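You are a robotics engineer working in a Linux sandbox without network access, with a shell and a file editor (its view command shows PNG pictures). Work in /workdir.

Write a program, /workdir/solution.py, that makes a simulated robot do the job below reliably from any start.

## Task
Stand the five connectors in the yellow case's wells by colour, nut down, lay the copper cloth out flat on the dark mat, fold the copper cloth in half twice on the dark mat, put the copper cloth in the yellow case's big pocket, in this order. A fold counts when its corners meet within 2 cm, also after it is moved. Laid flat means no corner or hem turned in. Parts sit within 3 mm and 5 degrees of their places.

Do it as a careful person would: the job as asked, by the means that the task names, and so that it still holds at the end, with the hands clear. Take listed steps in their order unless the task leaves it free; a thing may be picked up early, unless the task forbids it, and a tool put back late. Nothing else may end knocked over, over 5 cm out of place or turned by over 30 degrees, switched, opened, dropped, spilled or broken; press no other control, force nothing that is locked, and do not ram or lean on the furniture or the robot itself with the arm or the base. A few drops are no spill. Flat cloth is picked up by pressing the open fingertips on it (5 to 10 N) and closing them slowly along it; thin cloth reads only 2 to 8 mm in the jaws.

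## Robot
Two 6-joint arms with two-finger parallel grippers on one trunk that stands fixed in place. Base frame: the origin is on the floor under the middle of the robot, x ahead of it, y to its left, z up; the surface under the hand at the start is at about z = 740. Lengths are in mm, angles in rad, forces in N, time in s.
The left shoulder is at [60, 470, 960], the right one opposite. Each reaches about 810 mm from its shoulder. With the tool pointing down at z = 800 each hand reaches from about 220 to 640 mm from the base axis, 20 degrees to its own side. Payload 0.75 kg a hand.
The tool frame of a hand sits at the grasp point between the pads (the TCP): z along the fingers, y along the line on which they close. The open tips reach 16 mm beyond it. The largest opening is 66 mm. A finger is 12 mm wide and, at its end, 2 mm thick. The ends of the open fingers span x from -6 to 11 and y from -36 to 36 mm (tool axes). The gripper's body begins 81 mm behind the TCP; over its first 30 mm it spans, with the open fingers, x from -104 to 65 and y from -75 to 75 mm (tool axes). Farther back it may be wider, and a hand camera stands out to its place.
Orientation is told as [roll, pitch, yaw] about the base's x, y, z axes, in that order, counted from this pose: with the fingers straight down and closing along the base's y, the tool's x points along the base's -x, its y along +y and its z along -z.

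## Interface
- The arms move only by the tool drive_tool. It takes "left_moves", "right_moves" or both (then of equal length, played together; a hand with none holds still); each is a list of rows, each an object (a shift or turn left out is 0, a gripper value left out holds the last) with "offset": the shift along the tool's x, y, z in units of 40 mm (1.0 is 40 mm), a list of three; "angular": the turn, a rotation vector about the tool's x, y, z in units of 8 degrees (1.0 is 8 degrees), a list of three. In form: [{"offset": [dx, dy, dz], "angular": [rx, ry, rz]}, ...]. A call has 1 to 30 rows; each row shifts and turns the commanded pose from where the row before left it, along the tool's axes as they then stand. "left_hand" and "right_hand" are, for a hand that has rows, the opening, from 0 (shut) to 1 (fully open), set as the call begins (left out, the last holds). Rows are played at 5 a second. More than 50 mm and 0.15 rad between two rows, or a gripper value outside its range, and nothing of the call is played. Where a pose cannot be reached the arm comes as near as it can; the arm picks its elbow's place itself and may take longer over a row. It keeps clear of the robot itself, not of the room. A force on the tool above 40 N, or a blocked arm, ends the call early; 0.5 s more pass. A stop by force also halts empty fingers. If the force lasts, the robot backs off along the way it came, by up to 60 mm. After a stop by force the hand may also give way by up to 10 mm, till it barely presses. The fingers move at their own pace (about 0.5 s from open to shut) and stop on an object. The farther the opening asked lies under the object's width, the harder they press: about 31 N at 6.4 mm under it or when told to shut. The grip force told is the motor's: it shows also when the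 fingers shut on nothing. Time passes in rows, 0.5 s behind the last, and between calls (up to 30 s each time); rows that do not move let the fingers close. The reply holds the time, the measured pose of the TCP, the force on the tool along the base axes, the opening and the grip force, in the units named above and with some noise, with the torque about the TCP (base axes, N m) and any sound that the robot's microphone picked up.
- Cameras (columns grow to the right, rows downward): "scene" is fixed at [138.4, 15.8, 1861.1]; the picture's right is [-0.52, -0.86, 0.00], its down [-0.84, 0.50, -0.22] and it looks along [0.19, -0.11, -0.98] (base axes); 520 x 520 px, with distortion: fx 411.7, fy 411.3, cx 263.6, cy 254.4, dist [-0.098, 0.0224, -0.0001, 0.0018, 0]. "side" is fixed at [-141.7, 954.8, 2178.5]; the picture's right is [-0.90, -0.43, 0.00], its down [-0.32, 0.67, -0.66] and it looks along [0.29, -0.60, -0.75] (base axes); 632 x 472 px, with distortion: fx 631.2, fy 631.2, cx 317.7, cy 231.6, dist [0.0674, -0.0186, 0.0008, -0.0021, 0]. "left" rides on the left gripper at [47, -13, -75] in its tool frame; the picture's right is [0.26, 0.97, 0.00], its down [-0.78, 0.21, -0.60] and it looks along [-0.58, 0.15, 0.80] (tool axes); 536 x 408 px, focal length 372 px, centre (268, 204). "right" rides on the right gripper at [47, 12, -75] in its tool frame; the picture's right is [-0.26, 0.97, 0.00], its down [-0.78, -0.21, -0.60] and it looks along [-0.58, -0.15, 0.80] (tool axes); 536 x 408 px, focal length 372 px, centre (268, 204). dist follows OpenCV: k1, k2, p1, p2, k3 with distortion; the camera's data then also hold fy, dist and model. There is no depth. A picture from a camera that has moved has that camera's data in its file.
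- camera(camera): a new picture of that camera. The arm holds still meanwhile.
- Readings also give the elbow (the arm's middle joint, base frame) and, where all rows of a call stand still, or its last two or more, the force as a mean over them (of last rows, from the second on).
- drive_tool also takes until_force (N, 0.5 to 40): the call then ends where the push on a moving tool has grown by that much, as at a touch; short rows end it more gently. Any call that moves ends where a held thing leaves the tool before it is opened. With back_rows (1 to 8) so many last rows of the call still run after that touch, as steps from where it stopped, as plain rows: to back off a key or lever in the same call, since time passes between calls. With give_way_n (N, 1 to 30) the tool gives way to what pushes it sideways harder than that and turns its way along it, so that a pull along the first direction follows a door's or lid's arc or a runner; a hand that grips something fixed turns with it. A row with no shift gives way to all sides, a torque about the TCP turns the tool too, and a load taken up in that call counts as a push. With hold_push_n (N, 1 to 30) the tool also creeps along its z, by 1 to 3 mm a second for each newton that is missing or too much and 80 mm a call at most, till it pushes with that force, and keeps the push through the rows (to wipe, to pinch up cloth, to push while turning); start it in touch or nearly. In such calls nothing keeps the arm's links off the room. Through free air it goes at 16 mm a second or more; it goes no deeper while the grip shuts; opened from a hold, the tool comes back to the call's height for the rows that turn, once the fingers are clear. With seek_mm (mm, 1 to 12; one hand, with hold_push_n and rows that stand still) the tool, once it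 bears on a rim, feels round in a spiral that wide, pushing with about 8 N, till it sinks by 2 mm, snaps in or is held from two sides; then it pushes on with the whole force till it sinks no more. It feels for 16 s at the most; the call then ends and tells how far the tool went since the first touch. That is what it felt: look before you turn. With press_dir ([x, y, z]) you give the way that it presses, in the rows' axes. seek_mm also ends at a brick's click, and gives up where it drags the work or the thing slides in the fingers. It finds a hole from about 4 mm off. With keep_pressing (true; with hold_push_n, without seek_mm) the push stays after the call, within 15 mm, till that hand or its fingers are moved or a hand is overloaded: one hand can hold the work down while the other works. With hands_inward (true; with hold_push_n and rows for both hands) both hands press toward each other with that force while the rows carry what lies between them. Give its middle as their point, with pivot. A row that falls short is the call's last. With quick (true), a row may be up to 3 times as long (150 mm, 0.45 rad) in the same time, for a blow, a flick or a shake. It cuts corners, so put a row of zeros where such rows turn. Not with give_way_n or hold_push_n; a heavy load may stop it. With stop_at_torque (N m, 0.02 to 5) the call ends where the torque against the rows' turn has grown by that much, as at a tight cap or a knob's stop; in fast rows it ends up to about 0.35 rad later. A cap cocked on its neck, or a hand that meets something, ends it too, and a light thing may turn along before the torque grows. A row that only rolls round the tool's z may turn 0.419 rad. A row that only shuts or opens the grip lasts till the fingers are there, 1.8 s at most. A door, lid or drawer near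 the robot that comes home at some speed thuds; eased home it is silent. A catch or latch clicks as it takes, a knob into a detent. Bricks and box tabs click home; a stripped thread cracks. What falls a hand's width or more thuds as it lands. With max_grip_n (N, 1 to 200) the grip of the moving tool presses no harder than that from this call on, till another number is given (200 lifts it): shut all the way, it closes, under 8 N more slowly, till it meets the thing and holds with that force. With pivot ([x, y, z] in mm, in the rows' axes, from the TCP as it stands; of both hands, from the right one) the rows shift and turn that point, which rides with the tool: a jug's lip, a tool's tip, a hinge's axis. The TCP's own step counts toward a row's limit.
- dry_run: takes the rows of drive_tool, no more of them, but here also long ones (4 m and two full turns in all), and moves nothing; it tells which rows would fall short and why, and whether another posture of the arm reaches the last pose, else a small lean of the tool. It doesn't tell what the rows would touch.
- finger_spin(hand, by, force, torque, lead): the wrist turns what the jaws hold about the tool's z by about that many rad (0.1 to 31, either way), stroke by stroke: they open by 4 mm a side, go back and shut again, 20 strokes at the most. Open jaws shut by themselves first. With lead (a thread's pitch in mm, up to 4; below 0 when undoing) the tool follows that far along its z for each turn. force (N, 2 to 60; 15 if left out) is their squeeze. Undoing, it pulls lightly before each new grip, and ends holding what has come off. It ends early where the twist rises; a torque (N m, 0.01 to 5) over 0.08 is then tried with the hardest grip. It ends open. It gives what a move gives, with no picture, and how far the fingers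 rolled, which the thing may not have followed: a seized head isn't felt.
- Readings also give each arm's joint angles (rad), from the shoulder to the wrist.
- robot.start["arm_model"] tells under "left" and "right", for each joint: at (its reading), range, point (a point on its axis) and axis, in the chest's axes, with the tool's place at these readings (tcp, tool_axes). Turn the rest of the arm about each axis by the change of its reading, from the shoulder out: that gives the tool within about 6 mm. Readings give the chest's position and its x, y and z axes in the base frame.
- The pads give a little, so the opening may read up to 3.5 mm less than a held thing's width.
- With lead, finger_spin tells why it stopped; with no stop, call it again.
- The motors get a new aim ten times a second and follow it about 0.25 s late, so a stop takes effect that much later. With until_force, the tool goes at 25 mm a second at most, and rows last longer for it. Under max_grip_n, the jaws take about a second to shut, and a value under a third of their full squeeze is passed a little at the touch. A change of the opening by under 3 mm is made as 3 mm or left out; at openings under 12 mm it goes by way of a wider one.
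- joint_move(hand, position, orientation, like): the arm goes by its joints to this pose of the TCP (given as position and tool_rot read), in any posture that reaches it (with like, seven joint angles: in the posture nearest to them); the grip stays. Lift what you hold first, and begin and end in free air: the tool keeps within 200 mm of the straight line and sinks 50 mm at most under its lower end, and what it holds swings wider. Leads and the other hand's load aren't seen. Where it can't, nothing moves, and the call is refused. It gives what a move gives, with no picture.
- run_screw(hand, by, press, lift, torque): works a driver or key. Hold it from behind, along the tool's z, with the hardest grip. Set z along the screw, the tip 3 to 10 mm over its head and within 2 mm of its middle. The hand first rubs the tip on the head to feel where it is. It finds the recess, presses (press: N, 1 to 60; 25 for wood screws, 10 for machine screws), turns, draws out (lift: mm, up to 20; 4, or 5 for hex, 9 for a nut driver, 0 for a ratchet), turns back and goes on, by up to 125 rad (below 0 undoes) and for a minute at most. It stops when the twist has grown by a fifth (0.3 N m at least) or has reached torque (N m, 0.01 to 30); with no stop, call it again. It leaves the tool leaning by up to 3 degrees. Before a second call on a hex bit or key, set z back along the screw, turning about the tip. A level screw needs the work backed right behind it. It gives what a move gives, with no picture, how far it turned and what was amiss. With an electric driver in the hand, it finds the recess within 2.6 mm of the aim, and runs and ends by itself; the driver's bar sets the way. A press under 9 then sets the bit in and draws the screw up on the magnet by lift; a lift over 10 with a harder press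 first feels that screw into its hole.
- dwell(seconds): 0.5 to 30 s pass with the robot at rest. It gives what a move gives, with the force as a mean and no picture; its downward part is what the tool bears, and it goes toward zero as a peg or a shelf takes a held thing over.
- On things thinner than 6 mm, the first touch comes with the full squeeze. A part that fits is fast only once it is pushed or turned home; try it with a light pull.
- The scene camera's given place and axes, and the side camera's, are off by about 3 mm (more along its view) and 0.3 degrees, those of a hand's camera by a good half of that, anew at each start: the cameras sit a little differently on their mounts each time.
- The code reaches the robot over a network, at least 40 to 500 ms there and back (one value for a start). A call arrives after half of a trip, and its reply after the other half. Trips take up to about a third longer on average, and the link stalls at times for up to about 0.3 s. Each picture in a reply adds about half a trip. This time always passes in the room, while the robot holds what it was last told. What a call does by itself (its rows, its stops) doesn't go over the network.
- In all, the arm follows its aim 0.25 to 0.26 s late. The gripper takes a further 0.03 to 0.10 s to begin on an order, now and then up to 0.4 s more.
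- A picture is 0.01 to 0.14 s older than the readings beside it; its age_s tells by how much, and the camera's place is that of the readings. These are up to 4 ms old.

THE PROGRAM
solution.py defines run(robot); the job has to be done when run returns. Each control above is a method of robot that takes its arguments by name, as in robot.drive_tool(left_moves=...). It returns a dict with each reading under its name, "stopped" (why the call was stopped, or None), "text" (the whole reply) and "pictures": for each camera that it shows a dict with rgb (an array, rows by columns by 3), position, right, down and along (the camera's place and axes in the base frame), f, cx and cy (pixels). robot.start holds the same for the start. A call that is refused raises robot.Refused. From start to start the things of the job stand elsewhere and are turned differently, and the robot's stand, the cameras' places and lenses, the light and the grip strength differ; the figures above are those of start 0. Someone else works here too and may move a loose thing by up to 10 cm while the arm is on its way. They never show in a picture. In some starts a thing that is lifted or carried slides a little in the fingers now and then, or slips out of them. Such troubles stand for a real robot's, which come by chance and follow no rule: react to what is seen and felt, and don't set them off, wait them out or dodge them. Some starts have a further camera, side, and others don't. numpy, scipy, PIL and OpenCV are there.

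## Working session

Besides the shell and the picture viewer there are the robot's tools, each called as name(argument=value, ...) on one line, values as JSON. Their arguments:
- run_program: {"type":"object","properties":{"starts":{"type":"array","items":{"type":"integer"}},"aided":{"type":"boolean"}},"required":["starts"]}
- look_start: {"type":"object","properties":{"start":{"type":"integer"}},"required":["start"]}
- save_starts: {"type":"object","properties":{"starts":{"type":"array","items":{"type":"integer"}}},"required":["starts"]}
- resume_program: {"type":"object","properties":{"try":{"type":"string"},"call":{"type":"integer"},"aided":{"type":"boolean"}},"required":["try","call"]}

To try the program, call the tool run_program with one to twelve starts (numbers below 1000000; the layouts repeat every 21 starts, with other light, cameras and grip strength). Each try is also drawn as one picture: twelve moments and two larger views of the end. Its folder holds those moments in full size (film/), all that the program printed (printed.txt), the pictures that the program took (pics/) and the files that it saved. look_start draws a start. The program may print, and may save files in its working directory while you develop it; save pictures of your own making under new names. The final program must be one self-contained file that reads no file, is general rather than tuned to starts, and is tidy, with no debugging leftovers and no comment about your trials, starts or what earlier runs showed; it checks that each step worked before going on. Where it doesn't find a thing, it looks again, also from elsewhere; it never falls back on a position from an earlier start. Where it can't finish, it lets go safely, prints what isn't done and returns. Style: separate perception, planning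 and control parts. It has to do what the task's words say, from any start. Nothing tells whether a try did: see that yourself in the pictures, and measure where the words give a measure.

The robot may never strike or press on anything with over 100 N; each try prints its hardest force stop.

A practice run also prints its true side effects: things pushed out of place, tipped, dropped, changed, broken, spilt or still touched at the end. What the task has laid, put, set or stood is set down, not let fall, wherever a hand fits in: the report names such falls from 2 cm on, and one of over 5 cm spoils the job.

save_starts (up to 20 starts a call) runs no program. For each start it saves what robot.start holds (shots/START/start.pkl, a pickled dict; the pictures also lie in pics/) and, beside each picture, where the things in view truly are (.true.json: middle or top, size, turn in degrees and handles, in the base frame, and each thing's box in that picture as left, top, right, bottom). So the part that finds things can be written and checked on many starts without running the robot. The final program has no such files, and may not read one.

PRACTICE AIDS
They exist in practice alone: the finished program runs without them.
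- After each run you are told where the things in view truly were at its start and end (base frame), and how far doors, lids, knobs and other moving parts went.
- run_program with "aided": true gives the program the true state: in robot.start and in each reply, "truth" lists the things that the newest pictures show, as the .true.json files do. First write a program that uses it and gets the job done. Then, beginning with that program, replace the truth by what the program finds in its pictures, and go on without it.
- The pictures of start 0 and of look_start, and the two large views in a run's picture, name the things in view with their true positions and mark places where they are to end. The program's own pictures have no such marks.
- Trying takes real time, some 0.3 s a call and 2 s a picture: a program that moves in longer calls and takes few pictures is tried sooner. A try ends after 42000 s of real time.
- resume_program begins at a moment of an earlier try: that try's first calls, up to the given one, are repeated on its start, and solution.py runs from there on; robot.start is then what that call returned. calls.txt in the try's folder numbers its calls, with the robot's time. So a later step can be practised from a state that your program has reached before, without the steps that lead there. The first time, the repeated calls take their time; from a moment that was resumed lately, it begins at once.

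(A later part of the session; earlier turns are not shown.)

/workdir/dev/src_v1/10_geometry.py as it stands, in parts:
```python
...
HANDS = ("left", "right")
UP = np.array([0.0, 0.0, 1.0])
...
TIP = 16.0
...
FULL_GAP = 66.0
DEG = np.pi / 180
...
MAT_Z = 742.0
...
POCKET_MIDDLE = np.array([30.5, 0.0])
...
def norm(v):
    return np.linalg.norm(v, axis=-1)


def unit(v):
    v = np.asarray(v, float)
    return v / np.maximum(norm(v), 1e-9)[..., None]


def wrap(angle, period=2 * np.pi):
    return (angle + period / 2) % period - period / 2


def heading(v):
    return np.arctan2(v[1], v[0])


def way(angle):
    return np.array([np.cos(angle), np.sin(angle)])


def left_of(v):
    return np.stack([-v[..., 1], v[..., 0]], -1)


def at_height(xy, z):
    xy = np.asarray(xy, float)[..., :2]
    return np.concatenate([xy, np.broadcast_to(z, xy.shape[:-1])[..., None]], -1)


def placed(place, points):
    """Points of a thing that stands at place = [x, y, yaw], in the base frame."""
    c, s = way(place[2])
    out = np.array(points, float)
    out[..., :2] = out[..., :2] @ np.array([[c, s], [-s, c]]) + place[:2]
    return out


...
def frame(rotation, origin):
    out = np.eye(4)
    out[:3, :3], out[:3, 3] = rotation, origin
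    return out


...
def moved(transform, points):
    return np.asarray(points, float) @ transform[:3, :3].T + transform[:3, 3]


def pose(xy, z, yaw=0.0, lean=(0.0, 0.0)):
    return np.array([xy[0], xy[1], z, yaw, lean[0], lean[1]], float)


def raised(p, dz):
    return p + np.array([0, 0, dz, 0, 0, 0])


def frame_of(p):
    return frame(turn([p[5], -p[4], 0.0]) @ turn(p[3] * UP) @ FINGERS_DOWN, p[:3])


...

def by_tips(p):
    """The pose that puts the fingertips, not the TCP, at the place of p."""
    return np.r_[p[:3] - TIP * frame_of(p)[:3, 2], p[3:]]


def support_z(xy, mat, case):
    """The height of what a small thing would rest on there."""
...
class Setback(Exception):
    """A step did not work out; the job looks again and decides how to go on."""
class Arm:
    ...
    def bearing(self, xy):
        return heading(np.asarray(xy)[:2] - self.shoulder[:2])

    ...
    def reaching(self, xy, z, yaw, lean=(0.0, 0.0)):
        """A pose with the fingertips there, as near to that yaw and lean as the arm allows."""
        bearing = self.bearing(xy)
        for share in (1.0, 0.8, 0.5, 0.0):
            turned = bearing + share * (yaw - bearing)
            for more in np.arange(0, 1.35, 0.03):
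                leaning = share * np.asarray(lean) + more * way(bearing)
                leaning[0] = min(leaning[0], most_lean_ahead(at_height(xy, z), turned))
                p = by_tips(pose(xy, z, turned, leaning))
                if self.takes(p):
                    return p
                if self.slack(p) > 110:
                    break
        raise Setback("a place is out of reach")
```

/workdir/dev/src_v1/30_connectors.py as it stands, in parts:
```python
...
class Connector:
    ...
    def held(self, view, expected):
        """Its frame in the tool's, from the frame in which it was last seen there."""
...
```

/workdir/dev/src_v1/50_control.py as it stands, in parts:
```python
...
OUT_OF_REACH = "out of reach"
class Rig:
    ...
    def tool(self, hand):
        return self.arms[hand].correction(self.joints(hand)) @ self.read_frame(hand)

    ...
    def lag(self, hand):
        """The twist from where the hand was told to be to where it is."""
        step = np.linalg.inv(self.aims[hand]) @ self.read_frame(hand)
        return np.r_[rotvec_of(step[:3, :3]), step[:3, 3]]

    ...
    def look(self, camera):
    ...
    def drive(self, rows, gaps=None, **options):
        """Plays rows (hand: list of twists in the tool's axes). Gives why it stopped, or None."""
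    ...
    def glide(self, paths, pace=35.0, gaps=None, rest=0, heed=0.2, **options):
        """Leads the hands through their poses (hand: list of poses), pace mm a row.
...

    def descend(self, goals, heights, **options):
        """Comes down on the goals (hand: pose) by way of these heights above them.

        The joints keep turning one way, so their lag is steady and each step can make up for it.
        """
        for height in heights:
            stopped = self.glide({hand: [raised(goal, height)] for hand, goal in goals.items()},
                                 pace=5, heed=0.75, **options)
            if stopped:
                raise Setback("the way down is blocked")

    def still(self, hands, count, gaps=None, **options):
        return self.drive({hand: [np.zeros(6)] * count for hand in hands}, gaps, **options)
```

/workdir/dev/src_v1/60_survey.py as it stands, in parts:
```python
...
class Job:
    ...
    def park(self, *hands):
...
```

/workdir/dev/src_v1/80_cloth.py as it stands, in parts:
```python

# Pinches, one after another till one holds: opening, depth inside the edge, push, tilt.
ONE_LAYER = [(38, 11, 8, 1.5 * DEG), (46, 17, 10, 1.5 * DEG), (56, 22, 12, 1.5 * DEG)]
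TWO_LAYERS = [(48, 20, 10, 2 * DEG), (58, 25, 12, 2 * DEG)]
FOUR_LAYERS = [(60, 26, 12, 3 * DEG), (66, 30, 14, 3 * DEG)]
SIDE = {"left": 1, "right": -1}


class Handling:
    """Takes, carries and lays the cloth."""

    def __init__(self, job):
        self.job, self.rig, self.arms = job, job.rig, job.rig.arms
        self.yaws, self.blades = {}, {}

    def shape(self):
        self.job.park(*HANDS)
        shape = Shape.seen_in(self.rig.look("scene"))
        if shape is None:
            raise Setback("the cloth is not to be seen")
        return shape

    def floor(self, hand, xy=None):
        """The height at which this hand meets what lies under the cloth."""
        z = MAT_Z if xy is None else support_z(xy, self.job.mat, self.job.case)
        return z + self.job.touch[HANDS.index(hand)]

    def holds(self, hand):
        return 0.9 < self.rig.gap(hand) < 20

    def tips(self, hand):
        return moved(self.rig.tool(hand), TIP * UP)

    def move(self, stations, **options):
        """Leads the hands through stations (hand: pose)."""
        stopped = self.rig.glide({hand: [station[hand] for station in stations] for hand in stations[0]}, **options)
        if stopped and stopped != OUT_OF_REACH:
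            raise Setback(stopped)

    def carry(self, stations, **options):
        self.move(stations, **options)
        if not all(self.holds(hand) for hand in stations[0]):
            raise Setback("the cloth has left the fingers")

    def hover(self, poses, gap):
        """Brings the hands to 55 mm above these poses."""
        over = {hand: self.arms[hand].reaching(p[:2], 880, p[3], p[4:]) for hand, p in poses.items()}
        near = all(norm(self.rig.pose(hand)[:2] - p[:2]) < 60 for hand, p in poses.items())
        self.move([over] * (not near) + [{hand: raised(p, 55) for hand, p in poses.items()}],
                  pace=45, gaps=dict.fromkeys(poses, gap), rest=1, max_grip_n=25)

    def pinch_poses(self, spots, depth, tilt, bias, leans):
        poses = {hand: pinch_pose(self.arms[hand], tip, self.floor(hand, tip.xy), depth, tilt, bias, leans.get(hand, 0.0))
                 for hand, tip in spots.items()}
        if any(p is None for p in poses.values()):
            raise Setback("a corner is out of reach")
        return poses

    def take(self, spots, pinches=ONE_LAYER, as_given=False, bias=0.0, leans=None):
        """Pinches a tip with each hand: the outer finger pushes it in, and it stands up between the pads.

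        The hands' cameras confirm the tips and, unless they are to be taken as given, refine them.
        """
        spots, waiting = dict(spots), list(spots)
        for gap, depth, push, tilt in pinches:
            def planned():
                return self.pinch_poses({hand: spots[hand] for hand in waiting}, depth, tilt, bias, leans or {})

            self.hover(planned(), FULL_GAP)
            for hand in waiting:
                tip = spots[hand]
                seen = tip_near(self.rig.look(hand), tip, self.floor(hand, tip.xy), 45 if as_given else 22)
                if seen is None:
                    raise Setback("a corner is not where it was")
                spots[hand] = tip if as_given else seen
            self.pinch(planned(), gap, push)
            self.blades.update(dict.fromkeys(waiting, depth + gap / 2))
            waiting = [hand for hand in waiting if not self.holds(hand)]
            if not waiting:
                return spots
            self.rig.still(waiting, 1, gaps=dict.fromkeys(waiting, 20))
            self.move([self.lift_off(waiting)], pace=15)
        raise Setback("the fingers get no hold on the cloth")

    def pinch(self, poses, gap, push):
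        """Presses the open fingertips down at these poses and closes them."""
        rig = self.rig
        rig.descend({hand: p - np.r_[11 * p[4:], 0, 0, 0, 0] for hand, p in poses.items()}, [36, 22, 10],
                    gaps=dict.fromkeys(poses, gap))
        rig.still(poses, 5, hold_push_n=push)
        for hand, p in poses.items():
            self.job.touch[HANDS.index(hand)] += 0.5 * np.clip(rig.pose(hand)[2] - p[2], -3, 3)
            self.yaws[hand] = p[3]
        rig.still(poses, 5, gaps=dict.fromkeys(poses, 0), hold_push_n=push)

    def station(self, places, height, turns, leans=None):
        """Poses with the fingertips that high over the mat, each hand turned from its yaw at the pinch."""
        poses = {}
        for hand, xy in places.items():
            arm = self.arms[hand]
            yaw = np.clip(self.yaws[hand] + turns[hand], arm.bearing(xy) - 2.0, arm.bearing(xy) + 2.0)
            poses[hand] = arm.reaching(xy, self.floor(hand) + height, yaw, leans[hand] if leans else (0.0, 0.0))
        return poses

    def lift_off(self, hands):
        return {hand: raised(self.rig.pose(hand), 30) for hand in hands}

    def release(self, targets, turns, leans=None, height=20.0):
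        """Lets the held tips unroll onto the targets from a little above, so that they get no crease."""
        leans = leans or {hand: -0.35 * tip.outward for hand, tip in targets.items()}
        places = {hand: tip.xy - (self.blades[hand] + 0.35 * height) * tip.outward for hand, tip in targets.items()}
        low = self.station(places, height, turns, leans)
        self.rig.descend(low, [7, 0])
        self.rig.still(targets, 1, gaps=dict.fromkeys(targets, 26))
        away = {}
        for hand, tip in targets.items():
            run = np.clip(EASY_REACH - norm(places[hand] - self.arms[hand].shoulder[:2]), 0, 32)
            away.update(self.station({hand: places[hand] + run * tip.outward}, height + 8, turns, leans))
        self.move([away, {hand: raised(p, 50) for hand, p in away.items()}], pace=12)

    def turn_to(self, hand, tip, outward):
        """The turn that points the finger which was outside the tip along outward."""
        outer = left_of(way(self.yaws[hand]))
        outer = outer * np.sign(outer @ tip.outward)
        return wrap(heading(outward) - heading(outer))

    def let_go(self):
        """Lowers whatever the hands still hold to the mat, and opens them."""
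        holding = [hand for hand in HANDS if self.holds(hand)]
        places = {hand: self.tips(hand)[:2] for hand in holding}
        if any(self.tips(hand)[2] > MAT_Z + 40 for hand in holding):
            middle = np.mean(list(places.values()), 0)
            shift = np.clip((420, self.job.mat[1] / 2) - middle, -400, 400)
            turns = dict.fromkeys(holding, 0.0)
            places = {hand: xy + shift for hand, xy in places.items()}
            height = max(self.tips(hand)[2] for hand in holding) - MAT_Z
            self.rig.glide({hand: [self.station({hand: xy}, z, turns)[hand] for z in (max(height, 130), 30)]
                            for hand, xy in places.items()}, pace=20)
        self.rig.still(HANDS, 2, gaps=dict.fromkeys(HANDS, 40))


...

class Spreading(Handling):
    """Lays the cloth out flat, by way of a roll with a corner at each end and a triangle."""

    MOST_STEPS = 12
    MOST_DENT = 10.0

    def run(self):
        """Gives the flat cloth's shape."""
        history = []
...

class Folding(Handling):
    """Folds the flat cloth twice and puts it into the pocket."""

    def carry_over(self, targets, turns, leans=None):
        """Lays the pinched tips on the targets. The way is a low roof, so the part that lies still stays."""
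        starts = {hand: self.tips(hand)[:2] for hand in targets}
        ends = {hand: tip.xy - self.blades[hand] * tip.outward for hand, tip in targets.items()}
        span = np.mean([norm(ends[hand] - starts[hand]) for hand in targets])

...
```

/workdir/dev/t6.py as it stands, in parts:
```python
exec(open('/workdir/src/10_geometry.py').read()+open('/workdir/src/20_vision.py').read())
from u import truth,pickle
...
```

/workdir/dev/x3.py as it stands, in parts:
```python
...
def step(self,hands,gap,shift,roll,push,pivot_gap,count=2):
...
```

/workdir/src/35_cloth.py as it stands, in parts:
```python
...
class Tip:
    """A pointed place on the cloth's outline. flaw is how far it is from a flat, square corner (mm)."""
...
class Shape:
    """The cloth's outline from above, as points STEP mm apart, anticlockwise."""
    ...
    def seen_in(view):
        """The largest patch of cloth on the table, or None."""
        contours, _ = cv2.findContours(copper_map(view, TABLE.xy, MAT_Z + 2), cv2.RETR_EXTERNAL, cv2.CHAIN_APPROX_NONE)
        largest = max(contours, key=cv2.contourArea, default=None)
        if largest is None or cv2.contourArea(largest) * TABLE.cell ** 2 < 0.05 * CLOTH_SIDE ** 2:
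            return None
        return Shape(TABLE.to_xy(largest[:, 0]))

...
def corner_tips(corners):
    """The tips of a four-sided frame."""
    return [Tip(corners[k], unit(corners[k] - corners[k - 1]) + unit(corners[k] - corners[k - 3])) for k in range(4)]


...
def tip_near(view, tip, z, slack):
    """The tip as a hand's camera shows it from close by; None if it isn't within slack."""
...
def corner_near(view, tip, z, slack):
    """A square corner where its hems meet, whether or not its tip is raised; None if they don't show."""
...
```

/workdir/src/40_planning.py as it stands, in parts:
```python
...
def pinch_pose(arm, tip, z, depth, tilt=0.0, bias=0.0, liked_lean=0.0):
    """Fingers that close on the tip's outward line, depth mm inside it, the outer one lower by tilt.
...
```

```bash
cd /workdir; python3 - <<'E'
p='src/10_geometry.py'; s=open(p).read()
s=s.replace('''def by_tips(p):''','''def backed(p, distance):
    """The pose drawn back along its fingers."""
    return np.r_[p[:3] - distance * frame_of(p)[:3, 2], p[3:]]


def by_tips(p):''').replace('''    return np.r_[p[:3] - TIP * frame_of(p)[:3, 2], p[3:]]''','''    return backed(p, TIP)''')
s=s.replace('''def at_height(xy, z):''','''def mirrored(v, normal):
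    return v - 2 * (v @ normal) * normal


def turned(v, angle):
    return np.cos(angle) * v + np.sin(angle) * left_of(v)


def at_height(xy, z):''')
s=s.replace('''            turned = bearing + share * (yaw - bearing)''','''            facing = bearing + share * (yaw - bearing)''').replace("at_height(xy, z), turned))","at_height(xy, z), facing))").replace("pose(xy, z, turned, leaning)","pose(xy, z, facing, leaning)")
open(p,'w').write(s)
p='src/50_control.py'; s=open(p).read()
a=s.index("    def descend("); b=s.index("    def still(")
s=s[:a]+'''    def settle(self, goals, **options):
        """A short step to the goals (hand: pose) that makes up for the joints' present lag."""
        if self.glide({hand: [goal] for hand, goal in goals.items()}, pace=5, heed=0.75, **options):
            raise Setback("the way is blocked")

    def descend(self, goals, heights, offset=raised, **options):
        """Comes down on the goals step by step. The joints keep turning one way, so their lag is steady."""
        for height in heights:
            self.settle({hand: offset(goal, height) for hand, goal in goals.items()}, **options)

'''+s[b:]
open(p,'w').write(s)
p='src/80_cloth.py'; s=open(p).read()
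a=s.index("# Pinches, one"); b=s.index("class Handling")
s=s[:a]+'''# Pinches, one after another till one holds: opening, depth inside the edge, push, tilt.
ONE_LAYER = [(34, 11, 5, 1.5 * DEG), (44, 15, 5, 1.5 * DEG), (56, 21, 6, 1 * DEG)]
TWO_LAYERS = [(38, 12, 5, 5 * DEG), (50, 17, 6, 5 * DEG)]
FOUR_LAYERS = [(44, 15, 5, 7 * DEG), (56, 20, 6, 7 * DEG)]
SIDE = {"left": 1, "right": -1}
EASY_REACH = 700.0
BLADE = 18.0
SLOW_GRIP, FIRM_GRIP = 7.8, 25.0
SLOW_JAW_STEP = 1.65


class Hold:
    """How a hand holds a tip: its yaw and lean at the pinch, the way to its outer finger,
    and the way from the tip to the held place on the flat cloth."""

    def __init__(self, p, tip):
        self.yaw, self.lean = p[3], p[4:]
        across = way(p[3])
        self.outer = left_of(across) * np.sign(left_of(across) @ tip.outward)
        self.offset = (moved(frame_of(p), TIP * UP)[:2] - tip.xy) @ across * across - BLADE * self.outer

    def turn_to(self, outer):
        return wrap(heading(outer) - heading(self.outer))


'''+s[b:]
a=s.index("class Handling"); b=s.index("class Spreading")
s=s[:a]+'''class Handling:
    """Takes, carries and lays the cloth."""

    def __init__(self, job):
        self.job, self.rig, self.arms = job, job.rig, job.rig.arms
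        self.held = {}

    def shape(self):
        self.job.park(*HANDS)
        shape = Shape.seen_in(self.rig.look("scene"))
        if shape is None:
            raise Setback("the cloth is not to be seen")
        return shape

    def floor(self, hand, xy=None):
        """The height at which this hand meets what lies under the cloth."""
        z = MAT_Z if xy is None else support_z(xy, self.job.mat, self.job.case)
        return z + self.job.touch[HANDS.index(hand)]

    def holds(self, hand):
        return 0.9 < self.rig.gap(hand) < 20

    def tips(self, hand):
        return moved(self.rig.tool(hand), TIP * UP)

    def move(self, stations, **options):
        """Leads the hands through stations (hand: pose)."""
        stopped = self.rig.glide({hand: [station[hand] for station in stations] for hand in stations[0]}, **options)
        if stopped and stopped != OUT_OF_REACH:
            raise Setback(stopped)

    def carry(self, stations, **options):
        self.move(stations, **options)
        if not all(self.holds(hand) for hand in stations[0]):
            raise Setback("the cloth has left the fingers")

    def hover(self, poses, gap):
        """Brings the hands to these poses from above."""
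        over = {hand: self.arms[hand].reaching(p[:2], 870, p[3], p[4:]) for hand, p in poses.items()}
        near = all(norm(self.rig.pose(hand)[:2] - p[:2]) < 60 for hand, p in poses.items())
        self.move([over] * (not near) + [poses], pace=45, gaps=dict.fromkeys(poses, gap), rest=1, max_grip_n=FIRM_GRIP)

    def pinch_poses(self, spots, depth, tilt, bias=0.0, leans=None):
        poses = {hand: pinch_pose(self.arms[hand], tip, self.floor(hand, tip.xy), depth, tilt, bias,
                                  leans[hand] if leans else 0.0) for hand, tip in spots.items()}
        if any(p is None for p in poses.values()):
            raise Setback("a corner is out of reach")
        return poses

    def take(self, spots, pinches=ONE_LAYER, finders=None, **style):
        """Pinches a tip with each hand. finders tells for each hand how its camera finds the tip."""
        spots, waiting = dict(spots), list(spots)
        for gap, depth, push, tilt in pinches:
            poses = self.pinch_poses({hand: spots[hand] for hand in waiting}, depth, tilt, **style)

            def aim(slack):
                for hand in waiting:
                    view, z = self.rig.look(hand), self.floor(hand, spots[hand].xy)
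                    seen = (finders[hand] if finders else tip_near)(view, spots[hand], z, slack)
                    if seen is not None:
                        poses[hand][:2] += seen.xy - spots[hand].xy
                        spots[hand] = seen
                    elif slack > 20 and tip_near(view, spots[hand], z, 45) is None:
                        raise Setback("a corner is not where it was")

            self.hover({hand: backed(p, 50) for hand, p in poses.items()}, FULL_GAP)
            aim(24)
            self.rig.descend(poses, [34, 20], backed)
            aim(12)
            self.touch_down(poses, gap, push)
            self.held.update({hand: Hold(self.rig.pose(hand), spots[hand]) for hand in waiting})
            self.shut(waiting, push)
            waiting = [hand for hand in waiting if not self.holds(hand)]
            if not waiting:
                return spots
            self.rig.still(waiting, 1, gaps=dict.fromkeys(waiting, 20))
            self.move([self.lift_off(waiting)], pace=15)
        raise Setback("the fingers get no hold on the cloth")

    def touch_down(self, poses, gap, push):
        """Presses the open fingertips down at these poses."""
        rig = self.rig
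        for height in (12, 10, 9):
            rig.descend(poses, [height], gaps=dict.fromkeys(poses, gap))
            if all(norm(rig.pose(hand)[:2] - p[:2]) < 2.5 for hand, p in poses.items()):
                break
        rig.descend(poses, [3, -2])
        for _ in range(3):
            rig.still(poses, 4, hold_push_n=push)
            heights = {hand: rig.pose(hand)[2] - p[2] for hand, p in poses.items()}
            if max(heights.values()) < 6:
                break
        for hand, height in heights.items():
            self.job.touch[HANDS.index(hand)] += 0.3 * np.clip(height, -3, 3)

    def shut(self, hands, push):
        """Closes slowly. The hand moves so that its inner finger stands still and the outer one gathers the tip."""
        count = int(max(self.rig.gap(hand) for hand in hands) / 2 / SLOW_JAW_STEP) + 4
        rows = {}
        for hand in hands:
            inward = -np.sign(self.rig.tool(hand)[:2, 1] @ self.held[hand].outer)
            runs = np.minimum(2 + SLOW_JAW_STEP * np.arange(1, count + 1), self.rig.gap(hand) / 2)
            rows[hand] = [np.r_[0, 0, 0, 0, inward * step, 0] for step in np.diff(runs, prepend=0)]
        shut = dict.fromkeys(hands, 0)
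        self.rig.drive(rows, gaps=shut, hold_push_n=push, max_grip_n=SLOW_GRIP)
        self.rig.still(hands, 2, gaps=shut, hold_push_n=push, max_grip_n=FIRM_GRIP)

    def station(self, places, height, turns, leans=None):
        """Poses with the fingertips that high over the mat, each hand turned from its yaw at the pinch."""
        poses = {}
        for hand, xy in places.items():
            arm = self.arms[hand]
            yaw = np.clip(self.held[hand].yaw + turns[hand], arm.bearing(xy) - 2.3, arm.bearing(xy) + 2.3)
            poses[hand] = arm.reaching(xy, self.floor(hand) + height, yaw, leans[hand] if leans else (0.0, 0.0))
        return poses

    def lift_off(self, hands, height=30):
        return {hand: raised(self.rig.pose(hand), height) for hand in hands}

    def release(self, poses, gap=22):
        """Comes down to the poses, opens and rises straight, so that nothing is drawn along."""
        self.rig.descend(poses, [14, 6, 0])
        self.rig.still(poses, 2, gaps=dict.fromkeys(poses, gap))
        self.move([self.lift_off(poses, 25), self.lift_off(poses, 55)], pace=12)

    def let_go(self):
        """Lowers whatever the hands still hold to the mat, and opens them."""
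        holding = [hand for hand in HANDS if self.holds(hand)]
        places = {hand: self.tips(hand)[:2] for hand in holding}
        if any(self.tips(hand)[2] > MAT_Z + 40 for hand in holding):
            middle = np.mean(list(places.values()), 0)
            shift = np.clip((420, self.job.mat[1] / 2) - middle, -400, 400)
            turns = dict.fromkeys(holding, 0.0)
            places = {hand: xy + shift for hand, xy in places.items()}
            height = max(self.tips(hand)[2] for hand in holding) - MAT_Z
            self.rig.glide({hand: [self.station({hand: xy}, z, turns)[hand] for z in (max(height, 130), 30)]
                            for hand, xy in places.items()}, pace=20)
        self.rig.still(HANDS, 2, gaps=dict.fromkeys(HANDS, 40))


'''+s[b:]
a=s.index("class Folding")
s=s[:a]+'''def as_given(view, tip, z, slack):
    return None


class Folding(Handling):
    """Folds the flat cloth twice and puts it into the pocket."""

    # The way of a fold is a low roof, so that the half that lies still stays: share of the way, and of it as height.
    ROOF = [(0.03, 0.05), (0.25, 0.27), (0.5, 0.42), (0.72, 0.30), (0.9, 0.16)]
    SIGHT = 38.0

    def fold(self, spots, targets, pinches, finders, height, extra_leans, **style):
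        """Lays the tips at the spots on the targets. Hands whose targets are true corners take aim by them."""
        rig, targets = self.rig, dict(targets)
        normal = unit(sum(targets[hand].xy - spots[hand].xy for hand in HANDS))
        aiming = [hand for hand in HANDS if finders[hand] is corner_near]

        def poses(places, z, share=1.0):
            turns = {hand: min(1.0, 1.3 * share) * self.held[hand].turn_to(-mirrored(self.held[hand].outer, normal))
                     for hand in places}
            return self.station(places, z, turns, {hand: turned(self.held[hand].lean, turns[hand])
                                                   + extra_leans(share)[hand] for hand in places})

        def ends(hands=HANDS):
            return {hand: targets[hand].xy + mirrored(self.held[hand].offset, normal) for hand in hands}

        def sight(hand, view, slack):
            return tip_near(view, targets[hand], self.floor(hand), slack)

        planned = self.pinch_poses(spots, pinches[0][1], pinches[0][3], **style)
        self.held = {hand: Hold(planned[hand], spots[hand]) for hand in HANDS}
        self.hover(poses(ends(aiming), self.SIGHT), FULL_GAP)
        marks = {}
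        for hand in aiming:
            view = rig.look(hand)
            targets[hand] = corner_near(view, targets[hand], self.floor(hand), 24) or targets[hand]
            marks[hand] = sight(hand, view, 30)
        self.take(spots, pinches, finders, **style)

        starts = {hand: self.tips(hand)[:2] for hand in HANDS}
        span, apart = norm(sum(ends()[hand] - starts[hand] for hand in HANDS)) / 2, norm(starts["left"] - starts["right"])

        def within_reach(places):
            places = dict(places)
            for hand in set(HANDS) - set(aiming):
                while norm(places[hand] - self.arms[hand].shoulder[:2]) > EASY_REACH:
                    places[hand] = places[hand] - 3 * normal
            between = places["left"] - places["right"]
            shares = {hand: 0.5 if len(aiming) == 2 else float(hand not in aiming) for hand in HANDS}
            excess = max(0.0, norm(between) - apart - 6) * unit(between)
            return {hand: places[hand] - SIDE[hand] * shares[hand] * excess for hand in HANDS}

        def landing(z):
            places = within_reach(ends())
            return {hand: poses({hand: xy}, max(z, 0.7 * (ends()[hand] - xy) @ normal))[hand] for hand, xy in places.items()}

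        last = within_reach(ends())
        self.carry([poses({hand: starts[hand] + share * (last[hand] - starts[hand]) for hand in HANDS}, rise * span + 4, share)
                    for share, rise in self.ROOF] + [landing(self.SIGHT + 8)], pace=16)
        rig.settle(landing(self.SIGHT))
        for hand in aiming:
            seen = sight(hand, rig.look(hand), 35)
            if seen and marks[hand]:
                targets[hand] = Tip(targets[hand].xy + seen.xy - marks[hand].xy, targets[hand].outward)
        self.targets = targets
        self.release(landing(height))

    def fold_once(self, shape):
        """Lays the far half on the near half."""
        near_right, far_right, far_left, near_left = corner_tips(shape.frame())
        self.fold({"left": far_left, "right": far_right}, {"left": near_left, "right": near_right}, ONE_LAYER,
                  dict.fromkeys(HANDS, corner_near), 11, lambda share: dict.fromkeys(HANDS, 0.0))

    def fold_again(self, shape):
        """Lays the left half on the right half. The hands lean apart to make room for each other."""
        near_right, far_right, far_left, near_left = corner_tips(shape.frame())
        along = unit(far_left.xy - far_right.xy)
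        far_left.outward, far_right.outward = (unit(side * along - 0.42 * left_of(along)) for side in (1, -1))
        self.fold({"left": far_left, "right": near_left}, {"left": far_right, "right": near_right}, TWO_LAYERS,
                  {"left": as_given, "right": corner_near}, 15,
                  lambda share: {"left": min(1.0, 4 * share) * np.array([0.05, -0.45]),
                                 "right": min(1.0, 2 * share) * np.array([0.0, 0.45])},
                  leans={"left": -0.18, "right": 0.24})

    def stow(self, shape):
        """Takes the packet by its four corners and lays it along a diagonal of the pocket."""
        stack = self.take({"right": corner_tips(shape.frame())[0]}, FOUR_LAYERS, {"right": corner_near}, bias=0.6)["right"]
        middle, along = placed(self.job.case, POCKET_MIDDLE), way(self.job.case[2] + 0.75 * np.pi)
        turn_by = self.held["right"].turn_to(along)

        def station(xy, height, share=1.0):
            return self.station({"right": xy}, height, {"right": share * turn_by})

        self.carry([self.lift_off(["right"]), station((stack.xy + shape.middle) / 2, 115, 0), station(shape.middle, 200, 0),
                    station(shape.middle + (50, 0), 270, 0.3), station(middle + (40, 40), 270), station(middle - 115 * along, 250)],
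                   pace=22, rest=4)
        self.carry([station(middle + run * along, height) for run, height in ((-115, 190), (-70, 160), (-10, 110), (60, 55), (92, 38))], pace=14)
        self.release(station(middle + 98 * along, 14))
'''
open(p,'w').write(s)
E
cat dev/t22.py
```

```text
from lib import *
# dry plan of the folds with a fake rig; hand to hand room
st=state('030_start10',253)
rd=st['rig']['readings']
SPH=np.array([(0,0,-5,10),(0,0,-50,26),(-3,55,-98,32),(-3,-55,-98,32),(-3,0,-98,36),(-92,0,-112,33),(-55,0,-135,18),(52,0,-85,20),(0,0,-150,35),(0,0,-200,38)],float)
def room(a,b):
    A,B=moved(frame_of(a),SPH[:,:3]),moved(frame_of(b),SPH[:,:3]); D=norm(A[:,None]-B[None])-SPH[:,3][:,None]-SPH[:,3][None]
    return D.min(),np.unravel_index(D.argmin(),D.shape)
class FakeRig:
    def __init__(s):
        s.arms={h:Arm(rd['arm_model'][h],np.array(rd['chest position'])) for h in HANDS}; s.P=dict(PARK); s.g=dict.fromkeys(HANDS,2.); s.worst=(999,); s.log=[]; s.q={}
    def pose(s,h): return s.P[h]
    def tool(s,h): return frame_of(s.P[h])
    def gap(s,h): return 2.
    def look(s,c): return None
    def glide(s,paths,**k):
        n=len(next(iter(paths.values()))); worst=(999,); bad=0; jump=0
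        for i in range(n):
            a=dict(s.P)
            for t in np.linspace(0,1,9)[1:]:
                for h in paths:
                    s.P[h]=a[h]+t*(paths[h][i]-a[h]); q=s.arms[h].joints_for(s.P[h],0.0); bad+=q is None
                    if q is not None:
                        if h in s.q: jump=max(jump,np.abs(q-s.q[h]).max())
                        s.q[h]=q
                r=room(s.P['left'],s.P['right']); worst=min(worst,(round(r[0]),tuple(map(int,r[1])),i))
        s.log.append((worst,bad,round(jump/DEG),[np.round(s.q[h][3:5],2).tolist() for h in paths],{h[0]:(s.P[h][:3].round().astype(int).tolist(),(s.P[h][3:]/DEG).round().astype(int).tolist()) for h in paths}))
    def descend(s,goals,heights,**k): s.glide({h:[raised(g,z) for z in heights] for h,g in goals.items()})
    def still(s,*a,**k): pass
    def drive(s,*a,**k): pass
import lib; lib.tip_near=lambda v,tip,z,s:tip
for f in [a for a in sys.argv[1:] if a.endswith('.py')]:
    exec(open(f).read(),lib.__dict__); lib.trace=lambda *a,**k:None; lib.print=lambda *a,**k:None; lib.NCALL=[0]; lib.VAR.update(follow=1,taut=10,height=8,ybias=1.5)
def rect(c,w,h,a): 
    P=placed(np.r_[c,a*DEG],SQUARE*(w/2,h/2)); return Shape(np.vstack([np.linspace(a,b,200,endpoint=False) for a,b in zip(P,np.roll(P,-1,0))]))
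for mat,a in (((430,-30),0),((480,-80),5),((480,20),-5)):
    class J: pass
    j=J(); j.rig=FakeRig(); j.mat=np.r_[mat,0.]; j.case=j.mat+(5,-345,0); j.touch=np.array([2.,2.]); c=cloth_place(j.mat)
    F=Folding(j); S=Spreading(j)
    sq=rect(c,322,322,a); cs=sq.corners()
    for name,f in (('F1',lambda:F.fold_once(sq)),('F2',lambda:F.fold_again(rect(c-(80,0),163,324,a))),('W',lambda:F.stow(rect((c[0]-80,-65),163,163,a))),
                   ('Lfar',lambda:S.lay_by_edge({'left':cs[2],'right':cs[1]},sq)),('Lnear',lambda:S.lay_by_edge({'left':cs[3],'right':cs[0]},sq)),
                   ('D',lambda:S.drag_out(Tip((390,175),(-1,-1)),rect((450,280),200,200,0))),('S',lambda:S.stretch_diagonal({'left':Tip((400,380),(0,1)),'right':Tip((400,-80),(0,-1))}))):
        j.rig.P=dict(PARK); j.rig.log=[]; j.rig.q={}
        try: f()
        except Setback as e: print('SETBACK',e)
        L=j.rig.log; print(mat,a,name,'room',min(l[0] for l in L),'bad',[l[1] for l in L],'jump',[l[2] for l in L])
        if name in sys.argv[1:]:
            for l in L: print('    ',l)
```

```bash
cd /workdir; ls runs | tail -3; grep -n "class Hold\|def fold\|def corner_near\|def settle\|def backed\|def release\|def stow" src/*.py
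```

```text
042_start11
043_start11
044_start11
src/10_geometry.py:139:def backed(p, distance):
src/35_cloth.py:172:def corner_near(view, tip, z, slack):
src/50_control.py:122:    def settle(self, goals, **options):
src/80_cloth.py:14:class Hold:
src/80_cloth.py:147:    def release(self, poses, gap=22):
src/80_cloth.py:288:    def fold(self, spots, targets, pinches, finders, height, extra_leans, **style):
src/80_cloth.py:344:    def fold_once(self, shape):
src/80_cloth.py:350:    def fold_again(self, shape):
src/80_cloth.py:361:    def stow(self, shape):
```

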